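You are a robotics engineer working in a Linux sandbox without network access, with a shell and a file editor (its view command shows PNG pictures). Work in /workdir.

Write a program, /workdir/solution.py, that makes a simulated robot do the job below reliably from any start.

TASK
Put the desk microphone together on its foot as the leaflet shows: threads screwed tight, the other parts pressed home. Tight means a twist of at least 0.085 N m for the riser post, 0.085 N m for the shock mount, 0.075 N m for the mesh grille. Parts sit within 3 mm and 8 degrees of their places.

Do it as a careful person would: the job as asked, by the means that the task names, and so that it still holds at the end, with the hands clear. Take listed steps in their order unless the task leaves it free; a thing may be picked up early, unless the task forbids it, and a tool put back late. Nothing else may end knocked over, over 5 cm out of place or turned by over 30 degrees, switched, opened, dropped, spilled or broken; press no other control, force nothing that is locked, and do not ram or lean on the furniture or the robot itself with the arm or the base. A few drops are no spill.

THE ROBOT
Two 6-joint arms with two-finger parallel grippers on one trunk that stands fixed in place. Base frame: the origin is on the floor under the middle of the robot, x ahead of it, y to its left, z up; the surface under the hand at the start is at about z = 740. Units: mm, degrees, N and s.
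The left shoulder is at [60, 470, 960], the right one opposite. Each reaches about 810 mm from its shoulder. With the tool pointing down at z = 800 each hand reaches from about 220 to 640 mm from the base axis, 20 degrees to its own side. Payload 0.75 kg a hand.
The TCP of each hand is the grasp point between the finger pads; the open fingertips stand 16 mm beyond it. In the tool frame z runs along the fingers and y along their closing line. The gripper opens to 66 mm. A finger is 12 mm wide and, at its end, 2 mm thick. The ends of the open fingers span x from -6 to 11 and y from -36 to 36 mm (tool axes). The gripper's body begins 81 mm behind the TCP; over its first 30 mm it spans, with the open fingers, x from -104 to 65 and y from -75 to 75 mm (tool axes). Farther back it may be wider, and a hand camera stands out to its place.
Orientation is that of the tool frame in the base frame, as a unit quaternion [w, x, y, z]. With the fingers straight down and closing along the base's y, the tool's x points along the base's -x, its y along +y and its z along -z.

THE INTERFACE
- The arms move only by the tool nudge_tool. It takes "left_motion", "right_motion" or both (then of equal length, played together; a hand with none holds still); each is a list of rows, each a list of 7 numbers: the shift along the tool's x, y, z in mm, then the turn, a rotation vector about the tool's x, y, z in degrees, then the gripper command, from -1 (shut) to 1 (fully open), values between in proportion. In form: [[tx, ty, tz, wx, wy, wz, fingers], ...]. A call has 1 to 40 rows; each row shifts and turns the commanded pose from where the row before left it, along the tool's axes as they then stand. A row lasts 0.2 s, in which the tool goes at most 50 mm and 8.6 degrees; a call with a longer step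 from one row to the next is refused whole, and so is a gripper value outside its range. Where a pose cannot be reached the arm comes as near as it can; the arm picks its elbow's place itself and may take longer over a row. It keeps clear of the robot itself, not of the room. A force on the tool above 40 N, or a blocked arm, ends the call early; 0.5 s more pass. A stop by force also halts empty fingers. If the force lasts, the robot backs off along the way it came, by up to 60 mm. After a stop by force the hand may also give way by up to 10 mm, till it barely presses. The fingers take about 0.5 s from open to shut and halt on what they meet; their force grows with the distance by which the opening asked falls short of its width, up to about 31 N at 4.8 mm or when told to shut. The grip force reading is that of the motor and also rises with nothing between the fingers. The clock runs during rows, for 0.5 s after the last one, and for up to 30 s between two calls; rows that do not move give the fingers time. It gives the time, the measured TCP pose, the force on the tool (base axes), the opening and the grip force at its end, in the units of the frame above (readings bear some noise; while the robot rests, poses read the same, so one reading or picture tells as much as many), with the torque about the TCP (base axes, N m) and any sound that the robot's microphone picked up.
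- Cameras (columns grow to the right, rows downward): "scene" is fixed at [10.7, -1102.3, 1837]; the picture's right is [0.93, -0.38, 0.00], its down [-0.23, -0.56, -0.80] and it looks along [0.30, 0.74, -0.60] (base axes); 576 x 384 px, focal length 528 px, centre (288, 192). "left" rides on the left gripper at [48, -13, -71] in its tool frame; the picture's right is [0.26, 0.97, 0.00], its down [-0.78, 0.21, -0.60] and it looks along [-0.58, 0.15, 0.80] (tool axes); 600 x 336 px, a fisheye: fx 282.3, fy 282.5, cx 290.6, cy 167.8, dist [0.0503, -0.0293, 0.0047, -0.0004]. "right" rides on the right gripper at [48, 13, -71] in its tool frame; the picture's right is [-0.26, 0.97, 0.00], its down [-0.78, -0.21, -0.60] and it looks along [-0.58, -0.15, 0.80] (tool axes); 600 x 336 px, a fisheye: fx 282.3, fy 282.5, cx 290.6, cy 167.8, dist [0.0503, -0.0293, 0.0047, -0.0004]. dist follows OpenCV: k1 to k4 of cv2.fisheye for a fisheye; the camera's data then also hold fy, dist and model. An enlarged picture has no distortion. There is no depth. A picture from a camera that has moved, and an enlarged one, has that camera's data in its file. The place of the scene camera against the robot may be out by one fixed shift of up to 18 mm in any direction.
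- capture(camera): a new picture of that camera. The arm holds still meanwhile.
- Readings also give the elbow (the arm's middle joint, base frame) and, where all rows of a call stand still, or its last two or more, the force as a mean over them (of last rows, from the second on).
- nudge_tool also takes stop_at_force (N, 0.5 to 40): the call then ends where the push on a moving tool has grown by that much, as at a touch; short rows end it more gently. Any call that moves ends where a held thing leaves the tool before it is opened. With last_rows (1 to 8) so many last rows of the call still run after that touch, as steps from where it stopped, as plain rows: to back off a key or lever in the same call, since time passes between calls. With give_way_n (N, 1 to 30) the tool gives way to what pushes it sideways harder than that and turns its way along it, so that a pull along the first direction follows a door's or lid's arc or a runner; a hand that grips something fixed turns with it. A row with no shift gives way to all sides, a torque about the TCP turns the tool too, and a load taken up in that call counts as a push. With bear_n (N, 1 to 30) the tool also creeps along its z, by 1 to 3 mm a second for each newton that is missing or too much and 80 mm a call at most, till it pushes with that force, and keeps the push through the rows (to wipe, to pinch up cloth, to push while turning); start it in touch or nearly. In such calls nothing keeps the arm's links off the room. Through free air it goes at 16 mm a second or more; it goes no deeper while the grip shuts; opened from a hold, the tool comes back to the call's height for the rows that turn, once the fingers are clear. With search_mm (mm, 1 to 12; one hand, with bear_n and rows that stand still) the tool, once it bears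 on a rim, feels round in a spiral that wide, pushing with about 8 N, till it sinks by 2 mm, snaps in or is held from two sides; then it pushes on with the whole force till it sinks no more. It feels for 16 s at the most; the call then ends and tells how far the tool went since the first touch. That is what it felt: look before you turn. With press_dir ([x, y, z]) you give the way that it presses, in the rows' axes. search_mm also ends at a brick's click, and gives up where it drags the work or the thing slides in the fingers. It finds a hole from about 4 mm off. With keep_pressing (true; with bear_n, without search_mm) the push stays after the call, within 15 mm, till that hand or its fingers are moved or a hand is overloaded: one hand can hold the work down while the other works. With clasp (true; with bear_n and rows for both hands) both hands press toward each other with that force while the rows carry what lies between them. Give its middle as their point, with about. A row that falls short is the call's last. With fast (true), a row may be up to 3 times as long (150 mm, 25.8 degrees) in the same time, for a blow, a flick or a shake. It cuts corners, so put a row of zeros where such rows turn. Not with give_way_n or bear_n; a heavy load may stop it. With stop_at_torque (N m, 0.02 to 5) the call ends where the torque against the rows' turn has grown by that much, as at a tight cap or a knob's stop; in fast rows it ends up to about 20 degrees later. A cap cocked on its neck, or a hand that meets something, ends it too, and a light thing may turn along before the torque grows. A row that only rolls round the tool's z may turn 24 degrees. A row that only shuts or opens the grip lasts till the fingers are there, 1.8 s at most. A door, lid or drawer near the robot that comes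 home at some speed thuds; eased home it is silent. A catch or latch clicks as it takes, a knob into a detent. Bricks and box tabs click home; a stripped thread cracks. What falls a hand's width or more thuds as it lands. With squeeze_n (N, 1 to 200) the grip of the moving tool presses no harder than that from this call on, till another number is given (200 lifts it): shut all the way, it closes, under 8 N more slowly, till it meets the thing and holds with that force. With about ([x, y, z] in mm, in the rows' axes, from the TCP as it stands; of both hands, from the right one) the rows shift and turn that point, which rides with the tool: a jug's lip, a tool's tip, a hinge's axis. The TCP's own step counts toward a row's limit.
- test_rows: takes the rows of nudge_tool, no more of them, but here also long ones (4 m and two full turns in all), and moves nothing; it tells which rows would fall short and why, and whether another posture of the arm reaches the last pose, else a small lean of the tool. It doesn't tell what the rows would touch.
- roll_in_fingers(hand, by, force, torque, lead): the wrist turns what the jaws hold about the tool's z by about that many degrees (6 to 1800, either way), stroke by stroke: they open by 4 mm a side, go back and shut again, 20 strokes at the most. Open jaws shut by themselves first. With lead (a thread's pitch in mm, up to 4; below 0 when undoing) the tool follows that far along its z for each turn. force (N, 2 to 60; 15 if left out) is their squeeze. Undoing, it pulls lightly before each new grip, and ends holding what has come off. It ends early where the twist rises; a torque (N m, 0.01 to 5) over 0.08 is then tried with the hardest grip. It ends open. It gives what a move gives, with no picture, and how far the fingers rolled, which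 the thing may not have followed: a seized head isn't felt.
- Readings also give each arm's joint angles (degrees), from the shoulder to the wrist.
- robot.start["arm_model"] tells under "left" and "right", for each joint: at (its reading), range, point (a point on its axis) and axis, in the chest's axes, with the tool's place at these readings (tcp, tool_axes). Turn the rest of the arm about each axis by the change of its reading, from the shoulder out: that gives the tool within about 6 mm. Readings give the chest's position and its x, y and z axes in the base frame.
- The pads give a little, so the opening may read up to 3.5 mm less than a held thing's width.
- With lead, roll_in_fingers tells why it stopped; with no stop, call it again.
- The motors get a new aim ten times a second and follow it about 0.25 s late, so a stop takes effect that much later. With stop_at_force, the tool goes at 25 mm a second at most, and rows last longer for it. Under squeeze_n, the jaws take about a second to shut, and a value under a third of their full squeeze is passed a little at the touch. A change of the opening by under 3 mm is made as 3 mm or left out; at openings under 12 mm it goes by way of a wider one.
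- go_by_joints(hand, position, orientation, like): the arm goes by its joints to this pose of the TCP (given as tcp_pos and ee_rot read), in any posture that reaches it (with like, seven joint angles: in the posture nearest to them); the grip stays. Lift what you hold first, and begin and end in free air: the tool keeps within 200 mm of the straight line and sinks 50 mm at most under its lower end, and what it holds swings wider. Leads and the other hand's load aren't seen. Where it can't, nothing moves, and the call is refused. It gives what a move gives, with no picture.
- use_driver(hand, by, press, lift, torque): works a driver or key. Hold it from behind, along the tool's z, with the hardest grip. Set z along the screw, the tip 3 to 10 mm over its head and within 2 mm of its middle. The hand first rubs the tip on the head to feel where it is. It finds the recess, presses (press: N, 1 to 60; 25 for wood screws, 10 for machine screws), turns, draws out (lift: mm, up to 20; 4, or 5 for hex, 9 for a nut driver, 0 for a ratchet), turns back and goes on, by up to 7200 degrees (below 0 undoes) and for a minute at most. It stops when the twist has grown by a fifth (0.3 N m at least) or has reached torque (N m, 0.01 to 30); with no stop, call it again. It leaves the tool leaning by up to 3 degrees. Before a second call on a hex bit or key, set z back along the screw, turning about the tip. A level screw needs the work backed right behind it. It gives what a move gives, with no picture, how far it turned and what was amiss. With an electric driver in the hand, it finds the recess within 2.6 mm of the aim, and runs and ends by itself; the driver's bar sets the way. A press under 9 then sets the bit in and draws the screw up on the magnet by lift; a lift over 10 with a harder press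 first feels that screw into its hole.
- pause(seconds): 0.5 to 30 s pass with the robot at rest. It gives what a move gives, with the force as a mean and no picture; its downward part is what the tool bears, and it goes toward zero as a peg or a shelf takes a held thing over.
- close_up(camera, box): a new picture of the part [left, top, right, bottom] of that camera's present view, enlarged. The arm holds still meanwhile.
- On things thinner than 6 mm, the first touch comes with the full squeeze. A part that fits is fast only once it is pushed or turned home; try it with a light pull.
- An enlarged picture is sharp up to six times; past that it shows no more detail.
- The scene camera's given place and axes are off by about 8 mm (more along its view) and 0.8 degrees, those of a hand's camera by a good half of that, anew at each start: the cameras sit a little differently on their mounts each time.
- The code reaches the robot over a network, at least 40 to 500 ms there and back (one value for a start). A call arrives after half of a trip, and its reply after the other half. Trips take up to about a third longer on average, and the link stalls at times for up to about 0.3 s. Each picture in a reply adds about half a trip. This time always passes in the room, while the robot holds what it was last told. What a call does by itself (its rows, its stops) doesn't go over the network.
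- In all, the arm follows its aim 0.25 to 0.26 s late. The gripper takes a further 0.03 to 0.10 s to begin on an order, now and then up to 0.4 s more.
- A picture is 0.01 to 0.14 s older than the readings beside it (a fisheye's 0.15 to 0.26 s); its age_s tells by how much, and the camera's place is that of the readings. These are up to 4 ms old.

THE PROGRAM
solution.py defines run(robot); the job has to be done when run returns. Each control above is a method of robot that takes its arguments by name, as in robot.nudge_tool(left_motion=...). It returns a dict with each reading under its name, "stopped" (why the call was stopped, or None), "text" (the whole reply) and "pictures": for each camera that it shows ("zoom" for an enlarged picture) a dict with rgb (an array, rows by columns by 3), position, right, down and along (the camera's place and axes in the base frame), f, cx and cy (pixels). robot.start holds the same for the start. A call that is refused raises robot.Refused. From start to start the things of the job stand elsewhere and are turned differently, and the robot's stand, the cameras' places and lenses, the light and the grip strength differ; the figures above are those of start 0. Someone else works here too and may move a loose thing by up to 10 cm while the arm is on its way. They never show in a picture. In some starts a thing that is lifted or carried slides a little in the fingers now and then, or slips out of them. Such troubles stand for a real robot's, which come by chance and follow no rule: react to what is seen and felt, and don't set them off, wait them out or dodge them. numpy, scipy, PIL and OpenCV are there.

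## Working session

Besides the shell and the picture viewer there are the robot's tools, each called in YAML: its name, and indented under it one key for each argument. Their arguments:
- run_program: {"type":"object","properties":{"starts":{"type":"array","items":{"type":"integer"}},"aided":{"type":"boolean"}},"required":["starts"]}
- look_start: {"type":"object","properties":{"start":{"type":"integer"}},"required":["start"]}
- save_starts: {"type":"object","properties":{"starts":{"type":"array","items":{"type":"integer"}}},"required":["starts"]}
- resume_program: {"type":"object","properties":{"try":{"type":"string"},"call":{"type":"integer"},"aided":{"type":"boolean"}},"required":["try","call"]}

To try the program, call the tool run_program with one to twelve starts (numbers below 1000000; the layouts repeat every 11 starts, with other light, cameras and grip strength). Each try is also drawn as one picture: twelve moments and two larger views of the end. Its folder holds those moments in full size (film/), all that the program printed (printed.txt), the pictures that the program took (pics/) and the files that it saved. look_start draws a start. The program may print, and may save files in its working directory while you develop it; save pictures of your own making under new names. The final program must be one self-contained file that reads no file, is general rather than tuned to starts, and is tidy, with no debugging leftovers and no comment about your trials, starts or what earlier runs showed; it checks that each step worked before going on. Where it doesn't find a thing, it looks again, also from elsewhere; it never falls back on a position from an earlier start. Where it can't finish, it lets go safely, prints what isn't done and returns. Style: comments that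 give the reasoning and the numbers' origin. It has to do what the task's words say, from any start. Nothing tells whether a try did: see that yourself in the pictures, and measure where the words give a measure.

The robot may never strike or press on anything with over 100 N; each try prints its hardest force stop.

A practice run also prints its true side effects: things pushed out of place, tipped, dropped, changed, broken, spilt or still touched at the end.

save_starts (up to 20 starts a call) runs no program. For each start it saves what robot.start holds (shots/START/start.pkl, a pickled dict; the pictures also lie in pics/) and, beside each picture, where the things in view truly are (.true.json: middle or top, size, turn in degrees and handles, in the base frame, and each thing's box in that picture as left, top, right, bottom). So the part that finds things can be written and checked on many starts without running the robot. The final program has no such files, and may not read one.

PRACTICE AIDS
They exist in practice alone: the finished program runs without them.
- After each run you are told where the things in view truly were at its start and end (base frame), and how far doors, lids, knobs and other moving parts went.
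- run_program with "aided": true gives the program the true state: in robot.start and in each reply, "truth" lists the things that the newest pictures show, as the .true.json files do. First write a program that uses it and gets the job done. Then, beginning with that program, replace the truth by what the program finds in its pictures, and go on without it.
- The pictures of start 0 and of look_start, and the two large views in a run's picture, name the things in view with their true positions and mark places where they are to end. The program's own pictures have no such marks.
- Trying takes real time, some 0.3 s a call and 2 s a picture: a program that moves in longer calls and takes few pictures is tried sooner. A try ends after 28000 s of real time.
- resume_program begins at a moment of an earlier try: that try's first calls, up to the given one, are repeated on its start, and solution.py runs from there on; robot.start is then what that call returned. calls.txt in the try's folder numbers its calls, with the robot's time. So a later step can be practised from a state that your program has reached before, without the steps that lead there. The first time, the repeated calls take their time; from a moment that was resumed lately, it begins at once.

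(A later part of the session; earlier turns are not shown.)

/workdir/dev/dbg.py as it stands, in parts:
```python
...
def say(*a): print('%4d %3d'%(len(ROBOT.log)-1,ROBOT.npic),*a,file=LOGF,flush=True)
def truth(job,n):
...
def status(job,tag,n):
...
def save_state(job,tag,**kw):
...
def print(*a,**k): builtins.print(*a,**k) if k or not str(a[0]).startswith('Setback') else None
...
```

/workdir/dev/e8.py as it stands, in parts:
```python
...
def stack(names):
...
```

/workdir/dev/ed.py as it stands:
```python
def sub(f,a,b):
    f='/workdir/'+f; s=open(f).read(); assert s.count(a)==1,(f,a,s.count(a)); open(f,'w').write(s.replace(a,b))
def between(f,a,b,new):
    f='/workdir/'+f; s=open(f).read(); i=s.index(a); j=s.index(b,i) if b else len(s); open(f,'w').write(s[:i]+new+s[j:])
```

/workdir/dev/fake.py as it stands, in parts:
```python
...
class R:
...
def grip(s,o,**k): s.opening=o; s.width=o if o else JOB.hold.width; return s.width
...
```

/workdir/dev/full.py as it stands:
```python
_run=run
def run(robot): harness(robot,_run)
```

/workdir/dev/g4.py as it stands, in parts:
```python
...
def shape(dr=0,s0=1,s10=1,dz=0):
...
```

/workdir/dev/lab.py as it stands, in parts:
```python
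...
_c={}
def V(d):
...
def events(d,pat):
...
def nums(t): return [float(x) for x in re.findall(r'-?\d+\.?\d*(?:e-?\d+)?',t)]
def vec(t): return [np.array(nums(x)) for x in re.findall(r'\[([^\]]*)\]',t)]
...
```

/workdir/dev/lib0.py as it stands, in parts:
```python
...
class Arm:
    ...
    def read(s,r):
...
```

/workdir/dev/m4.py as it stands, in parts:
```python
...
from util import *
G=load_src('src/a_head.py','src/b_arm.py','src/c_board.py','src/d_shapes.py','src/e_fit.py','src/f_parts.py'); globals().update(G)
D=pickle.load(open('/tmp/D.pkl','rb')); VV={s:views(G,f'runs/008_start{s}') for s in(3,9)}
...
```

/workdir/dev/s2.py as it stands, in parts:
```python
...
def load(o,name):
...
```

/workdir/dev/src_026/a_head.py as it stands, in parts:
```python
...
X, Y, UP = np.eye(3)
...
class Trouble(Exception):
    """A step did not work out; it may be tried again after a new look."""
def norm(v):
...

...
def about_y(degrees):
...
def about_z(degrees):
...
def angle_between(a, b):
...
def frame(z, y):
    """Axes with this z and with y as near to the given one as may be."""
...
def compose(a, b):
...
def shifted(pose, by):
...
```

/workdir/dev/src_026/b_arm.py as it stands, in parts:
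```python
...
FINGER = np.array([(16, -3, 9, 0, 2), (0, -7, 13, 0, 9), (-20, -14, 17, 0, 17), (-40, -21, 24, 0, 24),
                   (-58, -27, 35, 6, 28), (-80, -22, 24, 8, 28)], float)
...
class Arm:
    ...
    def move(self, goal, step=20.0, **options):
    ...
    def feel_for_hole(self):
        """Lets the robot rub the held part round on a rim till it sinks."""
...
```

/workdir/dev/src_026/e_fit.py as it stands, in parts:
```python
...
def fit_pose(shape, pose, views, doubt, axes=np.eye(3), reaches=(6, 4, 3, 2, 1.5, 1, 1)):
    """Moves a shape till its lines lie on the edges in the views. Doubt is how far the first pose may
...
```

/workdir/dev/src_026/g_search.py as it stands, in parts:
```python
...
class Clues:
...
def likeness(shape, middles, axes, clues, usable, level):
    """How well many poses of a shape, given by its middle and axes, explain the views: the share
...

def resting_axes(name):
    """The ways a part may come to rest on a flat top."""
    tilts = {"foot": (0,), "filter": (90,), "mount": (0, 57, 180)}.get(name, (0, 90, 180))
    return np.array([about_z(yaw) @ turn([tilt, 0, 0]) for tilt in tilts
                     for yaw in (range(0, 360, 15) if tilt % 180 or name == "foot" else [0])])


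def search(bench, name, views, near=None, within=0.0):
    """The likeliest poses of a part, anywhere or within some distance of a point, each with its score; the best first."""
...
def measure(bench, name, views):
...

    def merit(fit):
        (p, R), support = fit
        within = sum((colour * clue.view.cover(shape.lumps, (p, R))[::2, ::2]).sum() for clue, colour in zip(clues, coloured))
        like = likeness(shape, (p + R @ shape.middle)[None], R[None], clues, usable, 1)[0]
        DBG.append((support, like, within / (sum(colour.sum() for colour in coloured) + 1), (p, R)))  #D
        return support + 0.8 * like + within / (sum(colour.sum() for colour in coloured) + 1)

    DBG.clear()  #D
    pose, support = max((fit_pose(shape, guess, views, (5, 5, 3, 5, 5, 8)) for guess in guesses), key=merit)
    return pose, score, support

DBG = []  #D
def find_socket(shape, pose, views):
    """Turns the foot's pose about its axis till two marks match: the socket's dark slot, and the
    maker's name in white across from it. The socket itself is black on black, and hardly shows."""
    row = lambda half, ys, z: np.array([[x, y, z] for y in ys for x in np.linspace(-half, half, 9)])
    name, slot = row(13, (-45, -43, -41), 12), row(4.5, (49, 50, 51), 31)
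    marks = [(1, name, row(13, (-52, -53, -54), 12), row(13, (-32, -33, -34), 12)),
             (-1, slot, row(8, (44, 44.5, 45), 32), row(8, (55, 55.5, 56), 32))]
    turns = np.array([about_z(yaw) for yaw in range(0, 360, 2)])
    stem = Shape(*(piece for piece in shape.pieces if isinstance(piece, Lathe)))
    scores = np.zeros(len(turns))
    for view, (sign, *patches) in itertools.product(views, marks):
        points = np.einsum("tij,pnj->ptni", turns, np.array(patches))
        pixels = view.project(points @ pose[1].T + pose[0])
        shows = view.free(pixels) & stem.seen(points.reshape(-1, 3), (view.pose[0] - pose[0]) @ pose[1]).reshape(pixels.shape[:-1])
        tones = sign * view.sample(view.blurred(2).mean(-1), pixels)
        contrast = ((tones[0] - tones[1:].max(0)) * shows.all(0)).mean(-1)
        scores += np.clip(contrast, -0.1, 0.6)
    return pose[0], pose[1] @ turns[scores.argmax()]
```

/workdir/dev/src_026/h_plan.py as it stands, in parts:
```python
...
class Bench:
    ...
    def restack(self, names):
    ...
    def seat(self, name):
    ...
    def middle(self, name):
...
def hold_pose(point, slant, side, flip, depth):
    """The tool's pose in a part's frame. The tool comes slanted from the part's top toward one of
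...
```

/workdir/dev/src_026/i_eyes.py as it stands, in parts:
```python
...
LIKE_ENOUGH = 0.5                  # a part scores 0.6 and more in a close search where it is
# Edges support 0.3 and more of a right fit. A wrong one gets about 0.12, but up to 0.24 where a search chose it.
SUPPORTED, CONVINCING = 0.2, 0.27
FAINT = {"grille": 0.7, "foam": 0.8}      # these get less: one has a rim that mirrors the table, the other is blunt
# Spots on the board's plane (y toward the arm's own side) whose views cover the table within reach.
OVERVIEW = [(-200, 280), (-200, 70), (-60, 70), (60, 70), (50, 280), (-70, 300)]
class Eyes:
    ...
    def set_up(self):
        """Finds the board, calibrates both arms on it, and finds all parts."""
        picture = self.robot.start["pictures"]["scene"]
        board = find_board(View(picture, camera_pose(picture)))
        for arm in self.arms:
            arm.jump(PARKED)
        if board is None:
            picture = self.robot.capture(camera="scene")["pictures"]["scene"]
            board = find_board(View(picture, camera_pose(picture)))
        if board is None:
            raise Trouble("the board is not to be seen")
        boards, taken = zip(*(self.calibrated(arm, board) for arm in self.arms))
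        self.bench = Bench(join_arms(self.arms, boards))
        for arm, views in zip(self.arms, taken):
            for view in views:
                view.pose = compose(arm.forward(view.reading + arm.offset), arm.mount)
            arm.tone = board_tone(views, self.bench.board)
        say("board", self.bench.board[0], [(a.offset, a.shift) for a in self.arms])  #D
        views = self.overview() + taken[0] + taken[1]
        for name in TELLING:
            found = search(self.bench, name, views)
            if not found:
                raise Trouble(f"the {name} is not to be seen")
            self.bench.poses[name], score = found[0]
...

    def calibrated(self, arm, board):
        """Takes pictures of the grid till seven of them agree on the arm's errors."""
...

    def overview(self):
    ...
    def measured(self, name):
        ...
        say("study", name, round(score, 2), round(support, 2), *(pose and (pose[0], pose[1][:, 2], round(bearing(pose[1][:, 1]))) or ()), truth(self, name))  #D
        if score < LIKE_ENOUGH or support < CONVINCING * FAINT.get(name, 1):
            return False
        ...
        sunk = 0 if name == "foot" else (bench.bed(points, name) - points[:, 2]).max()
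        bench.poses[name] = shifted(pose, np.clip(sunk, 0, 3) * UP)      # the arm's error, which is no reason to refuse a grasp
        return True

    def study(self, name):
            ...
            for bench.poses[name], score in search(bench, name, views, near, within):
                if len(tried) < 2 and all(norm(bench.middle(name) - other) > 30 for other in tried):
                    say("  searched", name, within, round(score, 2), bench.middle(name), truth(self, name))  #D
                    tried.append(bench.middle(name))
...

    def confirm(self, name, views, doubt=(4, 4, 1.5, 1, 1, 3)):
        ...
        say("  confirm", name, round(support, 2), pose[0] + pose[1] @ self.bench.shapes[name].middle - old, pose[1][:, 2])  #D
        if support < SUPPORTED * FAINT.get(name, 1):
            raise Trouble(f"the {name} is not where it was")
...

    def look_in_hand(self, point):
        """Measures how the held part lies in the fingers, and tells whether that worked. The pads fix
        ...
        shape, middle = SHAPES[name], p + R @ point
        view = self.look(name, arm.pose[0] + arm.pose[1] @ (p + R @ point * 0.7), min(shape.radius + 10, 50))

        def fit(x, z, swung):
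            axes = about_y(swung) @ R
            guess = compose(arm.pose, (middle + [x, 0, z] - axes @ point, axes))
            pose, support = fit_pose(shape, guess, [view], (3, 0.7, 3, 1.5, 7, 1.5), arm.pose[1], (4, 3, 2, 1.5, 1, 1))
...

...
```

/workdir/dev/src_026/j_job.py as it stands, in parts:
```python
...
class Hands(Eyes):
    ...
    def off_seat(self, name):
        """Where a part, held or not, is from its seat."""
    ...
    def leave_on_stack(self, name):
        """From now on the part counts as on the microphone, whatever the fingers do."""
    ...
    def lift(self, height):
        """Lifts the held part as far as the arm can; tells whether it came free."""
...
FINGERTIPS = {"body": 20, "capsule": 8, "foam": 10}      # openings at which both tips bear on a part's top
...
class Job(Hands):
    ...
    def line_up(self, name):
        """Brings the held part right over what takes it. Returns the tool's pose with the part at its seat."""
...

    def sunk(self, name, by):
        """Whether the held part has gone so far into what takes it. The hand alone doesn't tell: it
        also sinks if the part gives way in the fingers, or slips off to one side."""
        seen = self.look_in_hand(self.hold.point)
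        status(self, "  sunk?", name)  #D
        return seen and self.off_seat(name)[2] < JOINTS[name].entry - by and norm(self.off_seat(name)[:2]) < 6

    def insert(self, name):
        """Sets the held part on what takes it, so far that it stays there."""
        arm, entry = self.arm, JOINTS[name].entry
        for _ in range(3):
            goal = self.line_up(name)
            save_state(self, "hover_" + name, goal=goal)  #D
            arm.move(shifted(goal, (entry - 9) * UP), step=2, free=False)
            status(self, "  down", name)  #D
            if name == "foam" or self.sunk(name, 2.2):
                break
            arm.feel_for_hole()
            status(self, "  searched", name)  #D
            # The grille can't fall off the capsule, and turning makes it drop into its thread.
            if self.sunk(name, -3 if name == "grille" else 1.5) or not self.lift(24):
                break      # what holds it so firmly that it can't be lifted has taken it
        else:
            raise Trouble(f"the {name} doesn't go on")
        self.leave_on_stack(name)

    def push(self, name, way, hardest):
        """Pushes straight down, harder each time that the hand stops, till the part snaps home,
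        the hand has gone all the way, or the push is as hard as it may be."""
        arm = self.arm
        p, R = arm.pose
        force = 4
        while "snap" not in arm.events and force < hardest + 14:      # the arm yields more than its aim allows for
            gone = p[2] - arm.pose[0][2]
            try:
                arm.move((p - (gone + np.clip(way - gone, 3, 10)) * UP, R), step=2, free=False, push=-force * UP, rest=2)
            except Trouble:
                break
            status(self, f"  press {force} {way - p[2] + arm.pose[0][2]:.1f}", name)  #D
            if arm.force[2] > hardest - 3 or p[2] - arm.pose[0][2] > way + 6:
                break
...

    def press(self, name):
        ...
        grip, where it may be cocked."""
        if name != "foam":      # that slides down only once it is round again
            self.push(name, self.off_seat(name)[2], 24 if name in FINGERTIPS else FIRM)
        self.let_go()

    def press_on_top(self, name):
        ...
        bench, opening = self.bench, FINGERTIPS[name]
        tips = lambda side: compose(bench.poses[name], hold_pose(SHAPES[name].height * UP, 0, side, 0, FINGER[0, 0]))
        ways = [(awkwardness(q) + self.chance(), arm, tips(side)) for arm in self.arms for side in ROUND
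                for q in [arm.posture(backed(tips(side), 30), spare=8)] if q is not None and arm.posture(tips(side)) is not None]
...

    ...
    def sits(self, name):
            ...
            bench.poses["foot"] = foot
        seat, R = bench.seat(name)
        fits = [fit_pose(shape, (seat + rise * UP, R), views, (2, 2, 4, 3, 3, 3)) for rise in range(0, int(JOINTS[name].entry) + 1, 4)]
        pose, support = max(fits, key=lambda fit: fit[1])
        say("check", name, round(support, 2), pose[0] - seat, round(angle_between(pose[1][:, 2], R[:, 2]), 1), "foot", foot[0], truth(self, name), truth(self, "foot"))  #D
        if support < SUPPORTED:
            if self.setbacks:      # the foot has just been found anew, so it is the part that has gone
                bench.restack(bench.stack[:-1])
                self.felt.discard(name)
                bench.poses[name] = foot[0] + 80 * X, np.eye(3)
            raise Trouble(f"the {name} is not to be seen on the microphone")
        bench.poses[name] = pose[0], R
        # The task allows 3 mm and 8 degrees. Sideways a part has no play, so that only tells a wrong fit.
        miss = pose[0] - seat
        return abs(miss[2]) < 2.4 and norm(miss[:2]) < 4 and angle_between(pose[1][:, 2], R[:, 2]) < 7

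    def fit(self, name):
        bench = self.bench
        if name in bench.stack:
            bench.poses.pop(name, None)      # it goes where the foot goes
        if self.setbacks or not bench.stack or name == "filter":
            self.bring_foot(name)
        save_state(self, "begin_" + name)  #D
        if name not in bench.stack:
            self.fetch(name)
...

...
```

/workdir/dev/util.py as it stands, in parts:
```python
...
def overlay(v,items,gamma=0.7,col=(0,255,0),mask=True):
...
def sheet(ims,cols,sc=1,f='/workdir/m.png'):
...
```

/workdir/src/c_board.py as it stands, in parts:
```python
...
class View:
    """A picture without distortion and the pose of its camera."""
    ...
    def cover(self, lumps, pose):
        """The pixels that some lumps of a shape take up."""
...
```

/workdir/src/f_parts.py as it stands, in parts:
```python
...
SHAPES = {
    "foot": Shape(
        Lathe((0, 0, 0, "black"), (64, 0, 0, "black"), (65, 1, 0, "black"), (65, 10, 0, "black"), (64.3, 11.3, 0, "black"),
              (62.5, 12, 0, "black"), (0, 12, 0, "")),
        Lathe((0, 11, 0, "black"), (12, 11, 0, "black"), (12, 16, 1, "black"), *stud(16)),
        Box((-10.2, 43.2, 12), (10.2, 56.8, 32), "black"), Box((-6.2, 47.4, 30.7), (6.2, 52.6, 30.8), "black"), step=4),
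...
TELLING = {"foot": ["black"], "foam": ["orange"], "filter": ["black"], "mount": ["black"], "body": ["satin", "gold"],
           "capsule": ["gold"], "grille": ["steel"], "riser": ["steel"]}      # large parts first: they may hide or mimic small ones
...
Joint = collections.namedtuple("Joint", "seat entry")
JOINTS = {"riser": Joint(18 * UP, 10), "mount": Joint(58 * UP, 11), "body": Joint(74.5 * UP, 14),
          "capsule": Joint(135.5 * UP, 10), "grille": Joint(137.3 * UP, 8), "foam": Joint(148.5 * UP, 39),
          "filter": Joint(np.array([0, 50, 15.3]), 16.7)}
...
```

View /workdir/m.png

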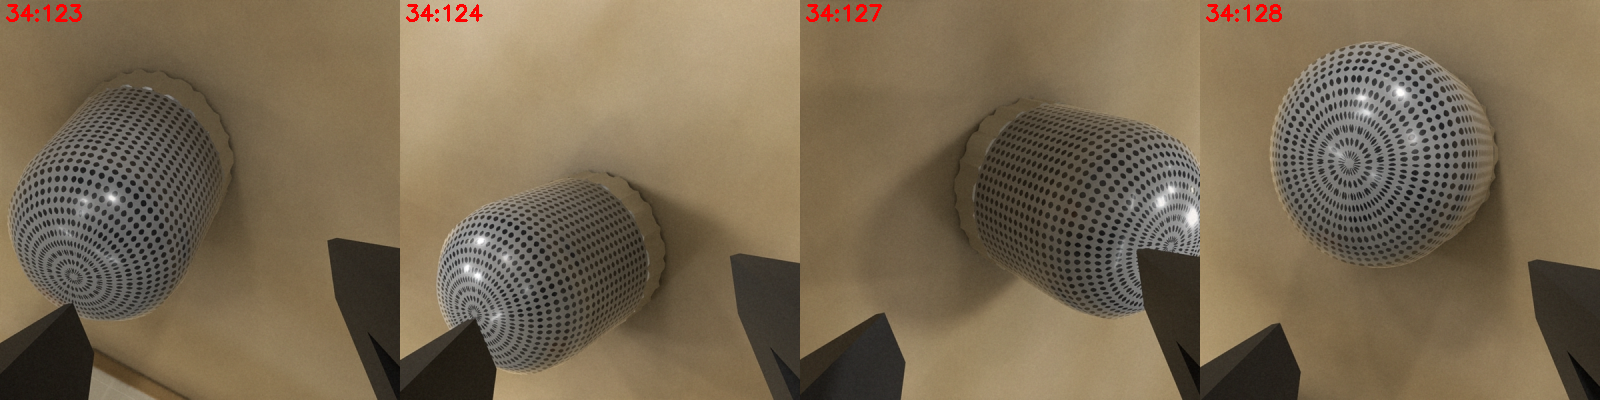

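```bash
cd /workdir && cat > /tmp/p2.py <<'EOF'
exec(open('/workdir/dev/ed.py').read())
# ---- likeness of one pose
sub('src/g_search.py','''def resting_axes(name):''','''def likeness_at(shape, pose, clues, usable):
    return likeness(shape, (pose[0] + pose[1] @ shape.middle)[None], pose[1][None], clues, usable, 1)[0]


def resting_axes(name):''')
between('src/g_search.py','    def merit(fit):','def find_socket','''    def merit(fit):
        pose, support = fit
        within = sum((colour * clue.view.cover(shape.lumps, pose)[::2, ::2]).sum() for clue, colour in zip(clues, coloured))
        return support + 0.8 * likeness_at(shape, pose, clues, usable) + within / (sum(colour.sum() for colour in coloured) + 1)

    pose, support = max((fit_pose(shape, guess, views, (5, 5, 3, 5, 5, 8)) for guess in guesses), key=merit)
    return pose, score, support


''')
# ---- eyes
sub('src/i_eyes.py','''FAINT = {"grille": 0.7, "foam": 0.8}      # these get less: one has a rim that mirrors the table, the other is blunt
''','')
sub('src/i_eyes.py','CONVINCING * FAINT.get(name, 1)','CONVINCING')
sub('src/i_eyes.py','SUPPORTED * FAINT.get(name, 1)','SUPPORTED')
between('src/i_eyes.py','        views = self.overview() + taken[0] + taken[1]','    def calibrated(','''        self.find_loose_parts(self.overview() + taken[0] + taken[1])

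    def find_loose_parts(self, views):
        """Finds roughly where the parts are, with no regard to where they were thought to be."""
        bench = self.bench
        bench.poses = {"foot": bench.poses["foot"]} if bench.stack else {}
        for name in TELLING:
            if name not in bench.stack and name not in bench.poses:
                bench.poses[name], score = search(bench, name, views)[0]
                say("found", name, round(score, 2), bench.middle(name), bench.poses[name][1][:, 2], truth(self, name))  #D

''')
sub('src/i_eyes.py','''        bench.poses[name] = shifted(pose, np.clip(sunk, 0, 3) * UP)      # the arm's error, which is no reason to refuse a grasp
        return True
''','''        if not -25 < sunk < 8:      # a part neither floats nor lies in the table
            return False
        bench.poses[name] = shifted(pose, np.clip(sunk, 0, 3) * UP)      # the arm's error, which is no reason to refuse a grasp
        return True
''')
sub('src/i_eyes.py','''                if len(tried) < 2 and all(norm(bench.middle(name) - other) > 30 for other in tried):
''','''                if score > LIKE_ENOUGH and len(tried) < 2 and all(norm(bench.middle(name) - other) > 30 for other in tried):
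''')
sub('src/i_eyes.py','''min(shape.radius + 10, 50))

''','''min(shape.radius + 10, 50))
        if name == "grille":      # it is wide enough to stand before both fingers, and shows best against them
            view.hidden[:] = 0

''')
# ---- job
between('src/j_job.py','    def sunk(self, name, by):','    def push(self','''    def sunk(self, name, by):
        """Whether the held part has gone so far into what takes it. The hand alone doesn't tell: it
        also sinks if the part gives way in the fingers, or slips off to one side."""
        seen = self.look_in_hand(self.hold.point)
        status(self, "  sunk?", name)  #D
        off = self.off_seat(name)
        return seen and -3 < off[2] < JOINTS[name].entry - by and norm(off[:2]) < 6

    def ease_down(self, seated):
        """Squeezed, the foam is oval and stops on the grille's dome; let go there, it lands askew.
        So the fingers ease in two steps, toward its own 54 mm, while they guide it down."""
        arm = self.arm
        for opening, height in (49, 22), (52.5, 4):
            for _ in range(3):
                with contextlib.suppress(Trouble):      # the robot may take so light a hold for a lost one
                    arm.grip(opening, squeeze_n=200)
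                    status(self, "  eased", "foam")  #D
                    arm.move(shifted(seated, height * UP), step=2, free=False)
                    status(self, "  lower", "foam")  #D
                    break
                status(self, "  stopped", "foam")  #D

    def insert(self, name):
        """Sets the held part on what takes it, so far that it stays there."""
        arm, entry = self.arm, JOINTS[name].entry
        for _ in range(3):
            goal = self.line_up(name)
            save_state(self, "hover_" + name, goal=goal)  #D
            arm.move(shifted(goal, (entry - 9) * UP), step=2, free=False)
            status(self, "  down", name)  #D
            if name == "foam":
                self.ease_down(goal)
                break
            if self.sunk(name, 4):      # the height is known to about 2 mm
                break
            arm.feel_for_hole()
            status(self, "  searched", name)  #D
            # The grille can't fall off the capsule, and turning makes it drop into its thread.
            if self.sunk(name, -3 if name == "grille" else 2.2) or not self.lift(24):
                break      # what holds it so firmly that it can't be lifted has taken it
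        else:
            raise Trouble(f"the {name} doesn't go on")
        self.leave_on_stack(name)

''')
sub('src/f_parts.py','Joint(137.3 * UP, 8)','Joint(137.3 * UP, 8.5)')
sub('src/j_job.py','''        if name != "foam":      # that slides down only once it is round again
''','''        if name != "foam":      # its grip is too light for a push
''')
sub('src/j_job.py','''        tips = lambda side: compose(bench.poses[name], hold_pose(SHAPES[name].height * UP, 0, side, 0, FINGER[0, 0]))
''','''        tips = lambda side: hold_pose(bench.poses[name][0] + SHAPES[name].height * UP, 0, side, 0, FINGER[0, 0])
''')
between('src/j_job.py','        seat, R = bench.seat(name)\n        fits','    def fit(self, name)','''        seat, R = bench.seat(name)
        fits = [fit_pose(shape, (seat + rise * UP, R), views, (2, 2, 4, 3, 3, 3)) for rise in range(0, int(JOINTS[name].entry) + 1, 4)]
        if name == "foam":      # it may be stuck askew, half way down
            fits += [fit_pose(shape, (seat + 17 * UP, about_z(side) @ about_y(lean)), views, (3, 3, 4, 6, 6, 6))
                     for side in range(0, 360, 45) for lean in (15, 28)]
        pose, support = max(fits, key=lambda fit: fit[1])
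        # The bare stack has edges that mimic the next part's, but not its colours: a part that is there has
        # a likeness of 0.85 and more, one that isn't 0.3 or so. Nothing mimics the filter, whose hoop is out of view.
        clues = [view.clues for view in views]
        like = likeness_at(shape, pose, clues, [clue.usable for clue in clues]) if shape.round else 1.0
        say("check", name, round(support, 2), pose[0] - seat, round(angle_between(pose[1][:, 2], R[:, 2]), 1), "foot", foot[0], truth(self, name), truth(self, "foot"), round(like, 2))  #D
        if support < CONVINCING or like < 0.6:
            if self.setbacks:      # the foot has just been found anew, so it is the part that has gone
                bench.restack(bench.stack[:-1])
                self.felt.discard(name)
                bench.poses[name] = foot[0] + 80 * X, np.eye(3)
            raise Trouble(f"the {name} is not to be seen on the microphone")
        bench.poses[name] = pose if name in FINGERTIPS else (pose[0], R)
        # The task allows 3 mm and 8 degrees. Sideways a part has no play, so that only tells a wrong fit.
        miss = pose[0] - seat
        return abs(miss[2]) < 2.4 and norm(miss[:2]) < 4 and angle_between(pose[1][:, 2], R[:, 2]) < 7

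''')
sub('src/j_job.py','''        if self.setbacks or not bench.stack or name == "filter":
''','''        if self.setbacks in (3, 6):      # by now one part may have been taken for another
            self.find_loose_parts(self.overview())
        if self.setbacks or not bench.stack or name == "filter":
''')
EOF
python3 /tmp/p2.py && grep -h "^ *[0-9]* *[0-9]* found" runs/02[56]_*/dbg.txt | awk '{print $4,$5}' | sort | awk '{a[$1]=a[$1]" "$2} END{for(k in a) print k,substr(a[k],1,50)}'; grep -h -E "(confirm|study) foam" runs/02[56]_*/dbg.txt | awk '{print $3,$4,($3=="study")?$6:$5}' | sort | awk '{a[$1]=a[$1]" "$3} END{for(k in a) print k,substr(a[k],1,90)}'; sed -n 1,30p dev/fake.py
```

```text
capsule  0.89 0.9 0.93 0.95 0.95 0.96 0.97 0.97 0.98 0.98 
body  0.91 0.95 0.98 0.99 1.01 1.02 1.03 1.04 1.05 1.05
grille  0.81 0.83 0.83 0.87 0.9 0.92 0.93 0.93 0.94 0.94 
foot  1.09 1.1 1.11 1.11 1.12 1.12 1.13 1.13 1.13 1.14 
riser  0.62 0.66 0.66 0.66 0.66 0.67 0.69 0.71 0.72 0.73
foam  0.71 1.02 1.05 1.06 1.06 1.07 1.08 1.08 1.09 1.09
filter  1.15 1.15 1.16 1.16 1.16 1.16 1.16 1.17 1.17 1.18
mount  1.0 1.05 1.18 1.22 1.22 1.22 1.23 1.23 1.23 1.23 
study  0.13 0.18 0.27 0.27 0.28 0.32 0.34 0.34 0.35 0.35 0.38 0.4 0.4 0.41 0.43 0.44 0.45 0.45 0
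confirm  0.1 0.1 0.11 0.12 0.13 0.13 0.17 0.2 0.31 0.31 0.31 0.33 0.33 0.34 0.37 0.39 0.4 0.44 0.4
# kinematic dry run of the planning with true poses
import sys,time,traceback; sys.path.insert(0,'/workdir/dev')
from gt import *
G=src(); globals().update({k:v for k,v in G.items() if not k.startswith('__')}); GT=pickle.load(open('dev/gt.pkl','rb'))
G['say']=lambda *a:print('   ',*a) if VERB and not str(a[0]).startswith('  ') else None; G['truth']=lambda *a:''; G['status']=lambda *a:None; G['save_state']=lambda *a,**k:None; G['MAX_SETBACKS']=2
VERB='-v' in sys.argv
class R:
    class Refused(Exception): pass
def follow(s,path,**k):
    s.reading=path[-1]-s.offset; s.rows=getattr(s,'rows',0)+len(path)
    if s.opening>0: s.width=s.opening
def grip(s,o,**k): s.opening=o; s.width=o if o else JOB.hold.width; return s.width
Arm.follow=follow; Arm.grip=grip; Arm.relax=lambda s:None; Arm.wait=lambda s,r=0:None
Arm.settle=lambda s,g,*a,**k:np.zeros(3)
Job.look=lambda s,*a:1
def study(s,n):
    b=s.bench; s.use(s.nearest_arm(b.middle(n))); sh=b.shapes[n]; V=s.views(n,b.middle(n),135+min(110,sh.radius),0)
    if len(V)<2: print('      only',len(V),'views',n)
Job.study=study; Job.confirm=lambda s,*a,**k:None; Job.look_in_hand=lambda s,p:True
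def fasten(s,n):
    s.arm.move(shifted(s.arm.pose,-s.off_seat(n)[2]*UP)); s.let_go(); s.bench.poses[n]=s.bench.seat(n)
    if n in THREADS or n=='filter' and '-r' not in sys.argv: s.felt.add(n)
Job.screw=Job.press=fasten; Job.push=lambda s,n,*a:s.felt.add(n)
def sits(s,n):
    V=s.views(n,s.bench.seat(n)[0]+20*UP,190,65,slope=58)
    if len(V)<2: print('      only',len(V),'views check',n)
    return True
Job.sits=sits
_co=Job.close_on
def co(s,n,p): TAKES.append('%s%s%.0f'%(n[:4],p.arm.side[0].upper(),p.cost)); return _co(s,n,p)
```

```bash
cd /workdir && grep -E "(confirm|study) foam" runs/02[56]_*/dbg.txt | awk '{s=($4=="study")?$7:$6; if (s<0.36) print}' | cut -c6-170
```

```text
025_start23/dbg.txt: 726 159 study foam 0.42 0.18 [ 519.35 -216.7   767.3 ] [-0.96 -0.06  0.26] -30 <487 -224 770 y-99 t0>
025_start23/dbg.txt: 736 164 study foam 0.87 0.27 [ 489.68 -226.35  740.45] [-0.04  0.04  1.  ] 107 <487 -224 770 y-99 t0>
025_start23/dbg.txt: 754 169 study foam 0.88 0.32 [ 489.33 -225.76  741.5 ] [-0.01  0.02  1.  ] 89 <486 -223 770 y-98 t0>
025_start23/dbg.txt: 772 174 study foam 0.85 0.28 [ 486.75 -227.71  739.63] [-0. -0.  1.] 84 <485 -225 770 y-97 t0>
025_start23/dbg.txt: 791 179 study foam 0.91 0.34 [ 487.35 -228.04  740.55] [0.01 0.01 1.  ] 96 <487 -225 770 y-100 t0>
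025_start23/dbg.txt: 809 184 study foam 0.8 0.27 [ 488.59 -227.    743.7 ] [ 0.   -0.03  1.  ] 98 <487 -225 770 y-101 t0>
025_start24/dbg.txt: 840 206 study foam 0.96 0.34 [ 434.91 -143.09  744.85] [-0.23  0.    0.97] 73 <425 -143 775 y-107 t14>
026_start33/dbg.txt: 648 139   confirm foam 0.11 [ 0.47  1.71 -0.14] [-0.  0.  1.]
026_start33/dbg.txt: 659 144   confirm foam 0.13 [-0.22  0.3  -0.03] [ 0. -0.  1.]
026_start33/dbg.txt: 670 149   confirm foam 0.2 [ 0.33 -0.17  0.02] [0.   0.01 1.  ]
026_start33/dbg.txt: 686 152   confirm foam 0.17 [-1.02 -0.31  0.15] [ 0. -0.  1.]
026_start33/dbg.txt: 711 159   confirm foam 0.12 [ 0.84 -0.15 -0.08] [ 0. -0.  1.]
026_start33/dbg.txt: 722 164   confirm foam 0.1 [ 0.15 -0.79  0.  ] [-0.  0.  1.]
026_start33/dbg.txt: 733 169   confirm foam 0.13 [ 0.76 -1.08 -0.01] [0. 0. 1.]
026_start35/dbg.txt: 617 131 study foam 0.96 0.35 [ 431.19 -139.29  746.14] [-0.19  0.02  0.98] 93 <423 -139 775 y-111 t12>
026_start35/dbg.txt: 654 138   confirm foam 0.31 [-0.71  1.98  0.25] [0. 0. 1.]
026_start37/dbg.txt: 586 131 study foam 0.92 0.35 [ 533.89 -244.68  747.67] [0.   0.01 1.  ] 96 <539 -245 778 y-79 t0>
026_start37/dbg.txt: 614 138   confirm foam 0.33 [-1.39  0.85 -0.  ] [0. 0. 1.]
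026_start39/dbg.txt: 572 132   confirm foam 0.34 [-1.75 -3.5  -0.02] [-0.  0.  1.]
026_start39/dbg.txt: 591 135   confirm foam 0.1 [-0.97 -1.41 -0.23] [-0.    0.01  1.  ]
026_start39/dbg.txt: 603 140   confirm foam 0.31 [-0.83 -0.75  0.11] [0. 0. 1.]
026_start40/dbg.txt: 674 142   confirm foam 0.31 [1.15 2.01 0.02] [-0.    0.01  1.  ]
026_start41/dbg.txt: 620 139   confirm foam 0.33 [-1.71 -0.5   0.09] [0.01 0.   1.  ]
026_start42/dbg.txt: 727 155 study foam 0.25 0.13 [347.35 -17.9  778.01] [ 0.58 -0.7  -0.42] -114 <269 -156 766 y171 t90>
```

```bash
cd /workdir && cat > dev/f1.py <<'EOF'
exec(open('/workdir/dev/lab.py').read())
C=[]
for d in sorted(glob.glob('runs/02[56]_*')):
    ev=[e for e in events(d,'study foam') if nums(e[2])[0]>0.7]
    if not ev: continue
    W=V(d)
    for c,n,t in ev[:1]+ev[2:3]*(d[-2:]=='23'):
        vs=vec(t); P=(vs[0],frame(vs[1],Y if abs(vs[1][1])<0.9 else X)); Ds=[]
        for v in W[n-2:n]: v.arm=None; Ds.append(dict(v.__dict__))
        C.append((d,P,Ds))
pickle.dump(C,open('/tmp/foam.pkl','wb')); print(len(C))
EOF
python3 dev/f1.py; cat > dev/f2.py <<'EOF'
exec(open('/workdir/dev/lab.py').read())
C=pickle.load(open('/tmp/foam.pkl','rb'))
def mk(D):
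    v=View.__new__(View); v.__dict__.update(D); return v
C=[(d,P,[mk(D) for D in Ds]) for d,P,Ds in C]
if __name__=='__main__':
  ims=[]; sh=SHAPES['foam']
  R=[(fit_pose(sh,P,W,(5,5,3,5,5,8)),d,W) for d,P,W in C]; R.sort(key=lambda r:r[0][1]); print([round(r[0][1],2) for r in R])
  for (P,s),d,W in R[:4]+R[-2:]:
    for v in W: ims.append(cv2.resize(overlay(v,[(sh,P)],gamma=0.9,col=(255,0,0)),(400,400),interpolation=cv2.INTER_AREA))
  sheet(ims,4)
EOF
python3 dev/f2.py
```

```text
17
[np.float64(0.27), np.float64(0.27), np.float64(0.34), np.float64(0.35), np.float64(0.39), np.float64(0.43), np.float64(0.44), np.float64(0.44), np.float64(0.46), np.float64(0.46), np.float64(0.51), np.float64(0.51), np.float64(0.52), np.float64(0.53), np.float64(0.54), np.float64(0.56), np.float64(0.59)]
```

View /workdir/m.png

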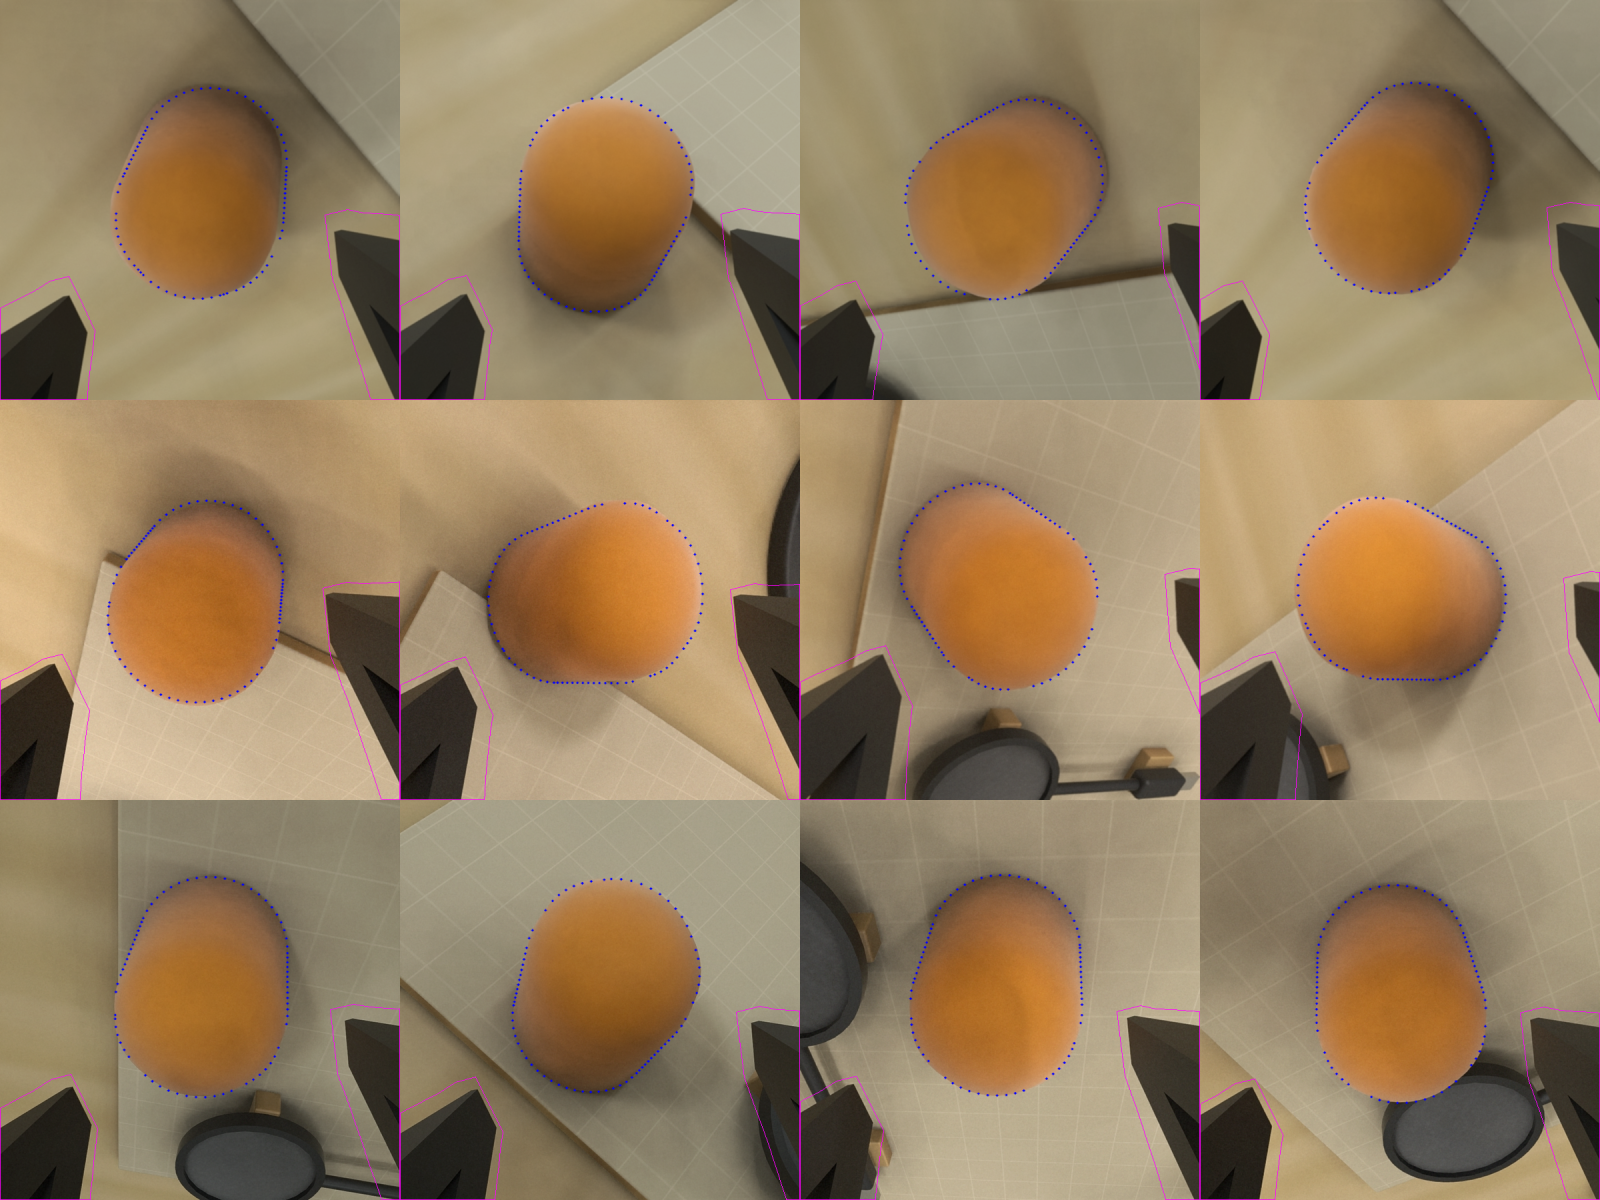

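```bash
cd /workdir && cat > /tmp/p3.py <<'EOF'
exec(open('/workdir/dev/ed.py').read())
sub('src/i_eyes.py','''SUPPORTED, CONVINCING = 0.2, 0.27
''','''SUPPORTED, CONVINCING = 0.2, 0.27
FAINT = {"foam": 0.75}             # it gets less: its sheen gives its outline the colour of the wood
''')
sub('src/i_eyes.py','or support < CONVINCING:','or support < CONVINCING * FAINT.get(name, 1):')
sub('src/i_eyes.py','if support < SUPPORTED:','if support < SUPPORTED * FAINT.get(name, 1):')
EOF
python3 /tmp/p3.py; grep -n DBG src/*.py; python3 dev/fake.py 11 12 13 2>&1 | tail -8 | cut -c1-250; ./build.sh dev/log.py dev/dbg.py dev/full.py
```

```text
11 29s 2080 footL1 riseR1 riseR0 mounL3 bodyL0 bodyL0 bodyL0 capsL0 grilR0 grilR1 grilR0 foamR0 filtR6 filtR0
12 23s 2114 grilR0 footL1 riseL1 riseL0 riseL0 mounL0 bodyL1 bodyL0 capsR0 capsR0 grilR0 foamR0 filtR5 filtR0
13 23s 2276 riseR0 footL0 riseR0 riseR0 mounL0 bodyL5 bodyL2 bodyL0 capsL0 capsL0 grilR3 grilR0 foamR0 filtR5 filtR0
```

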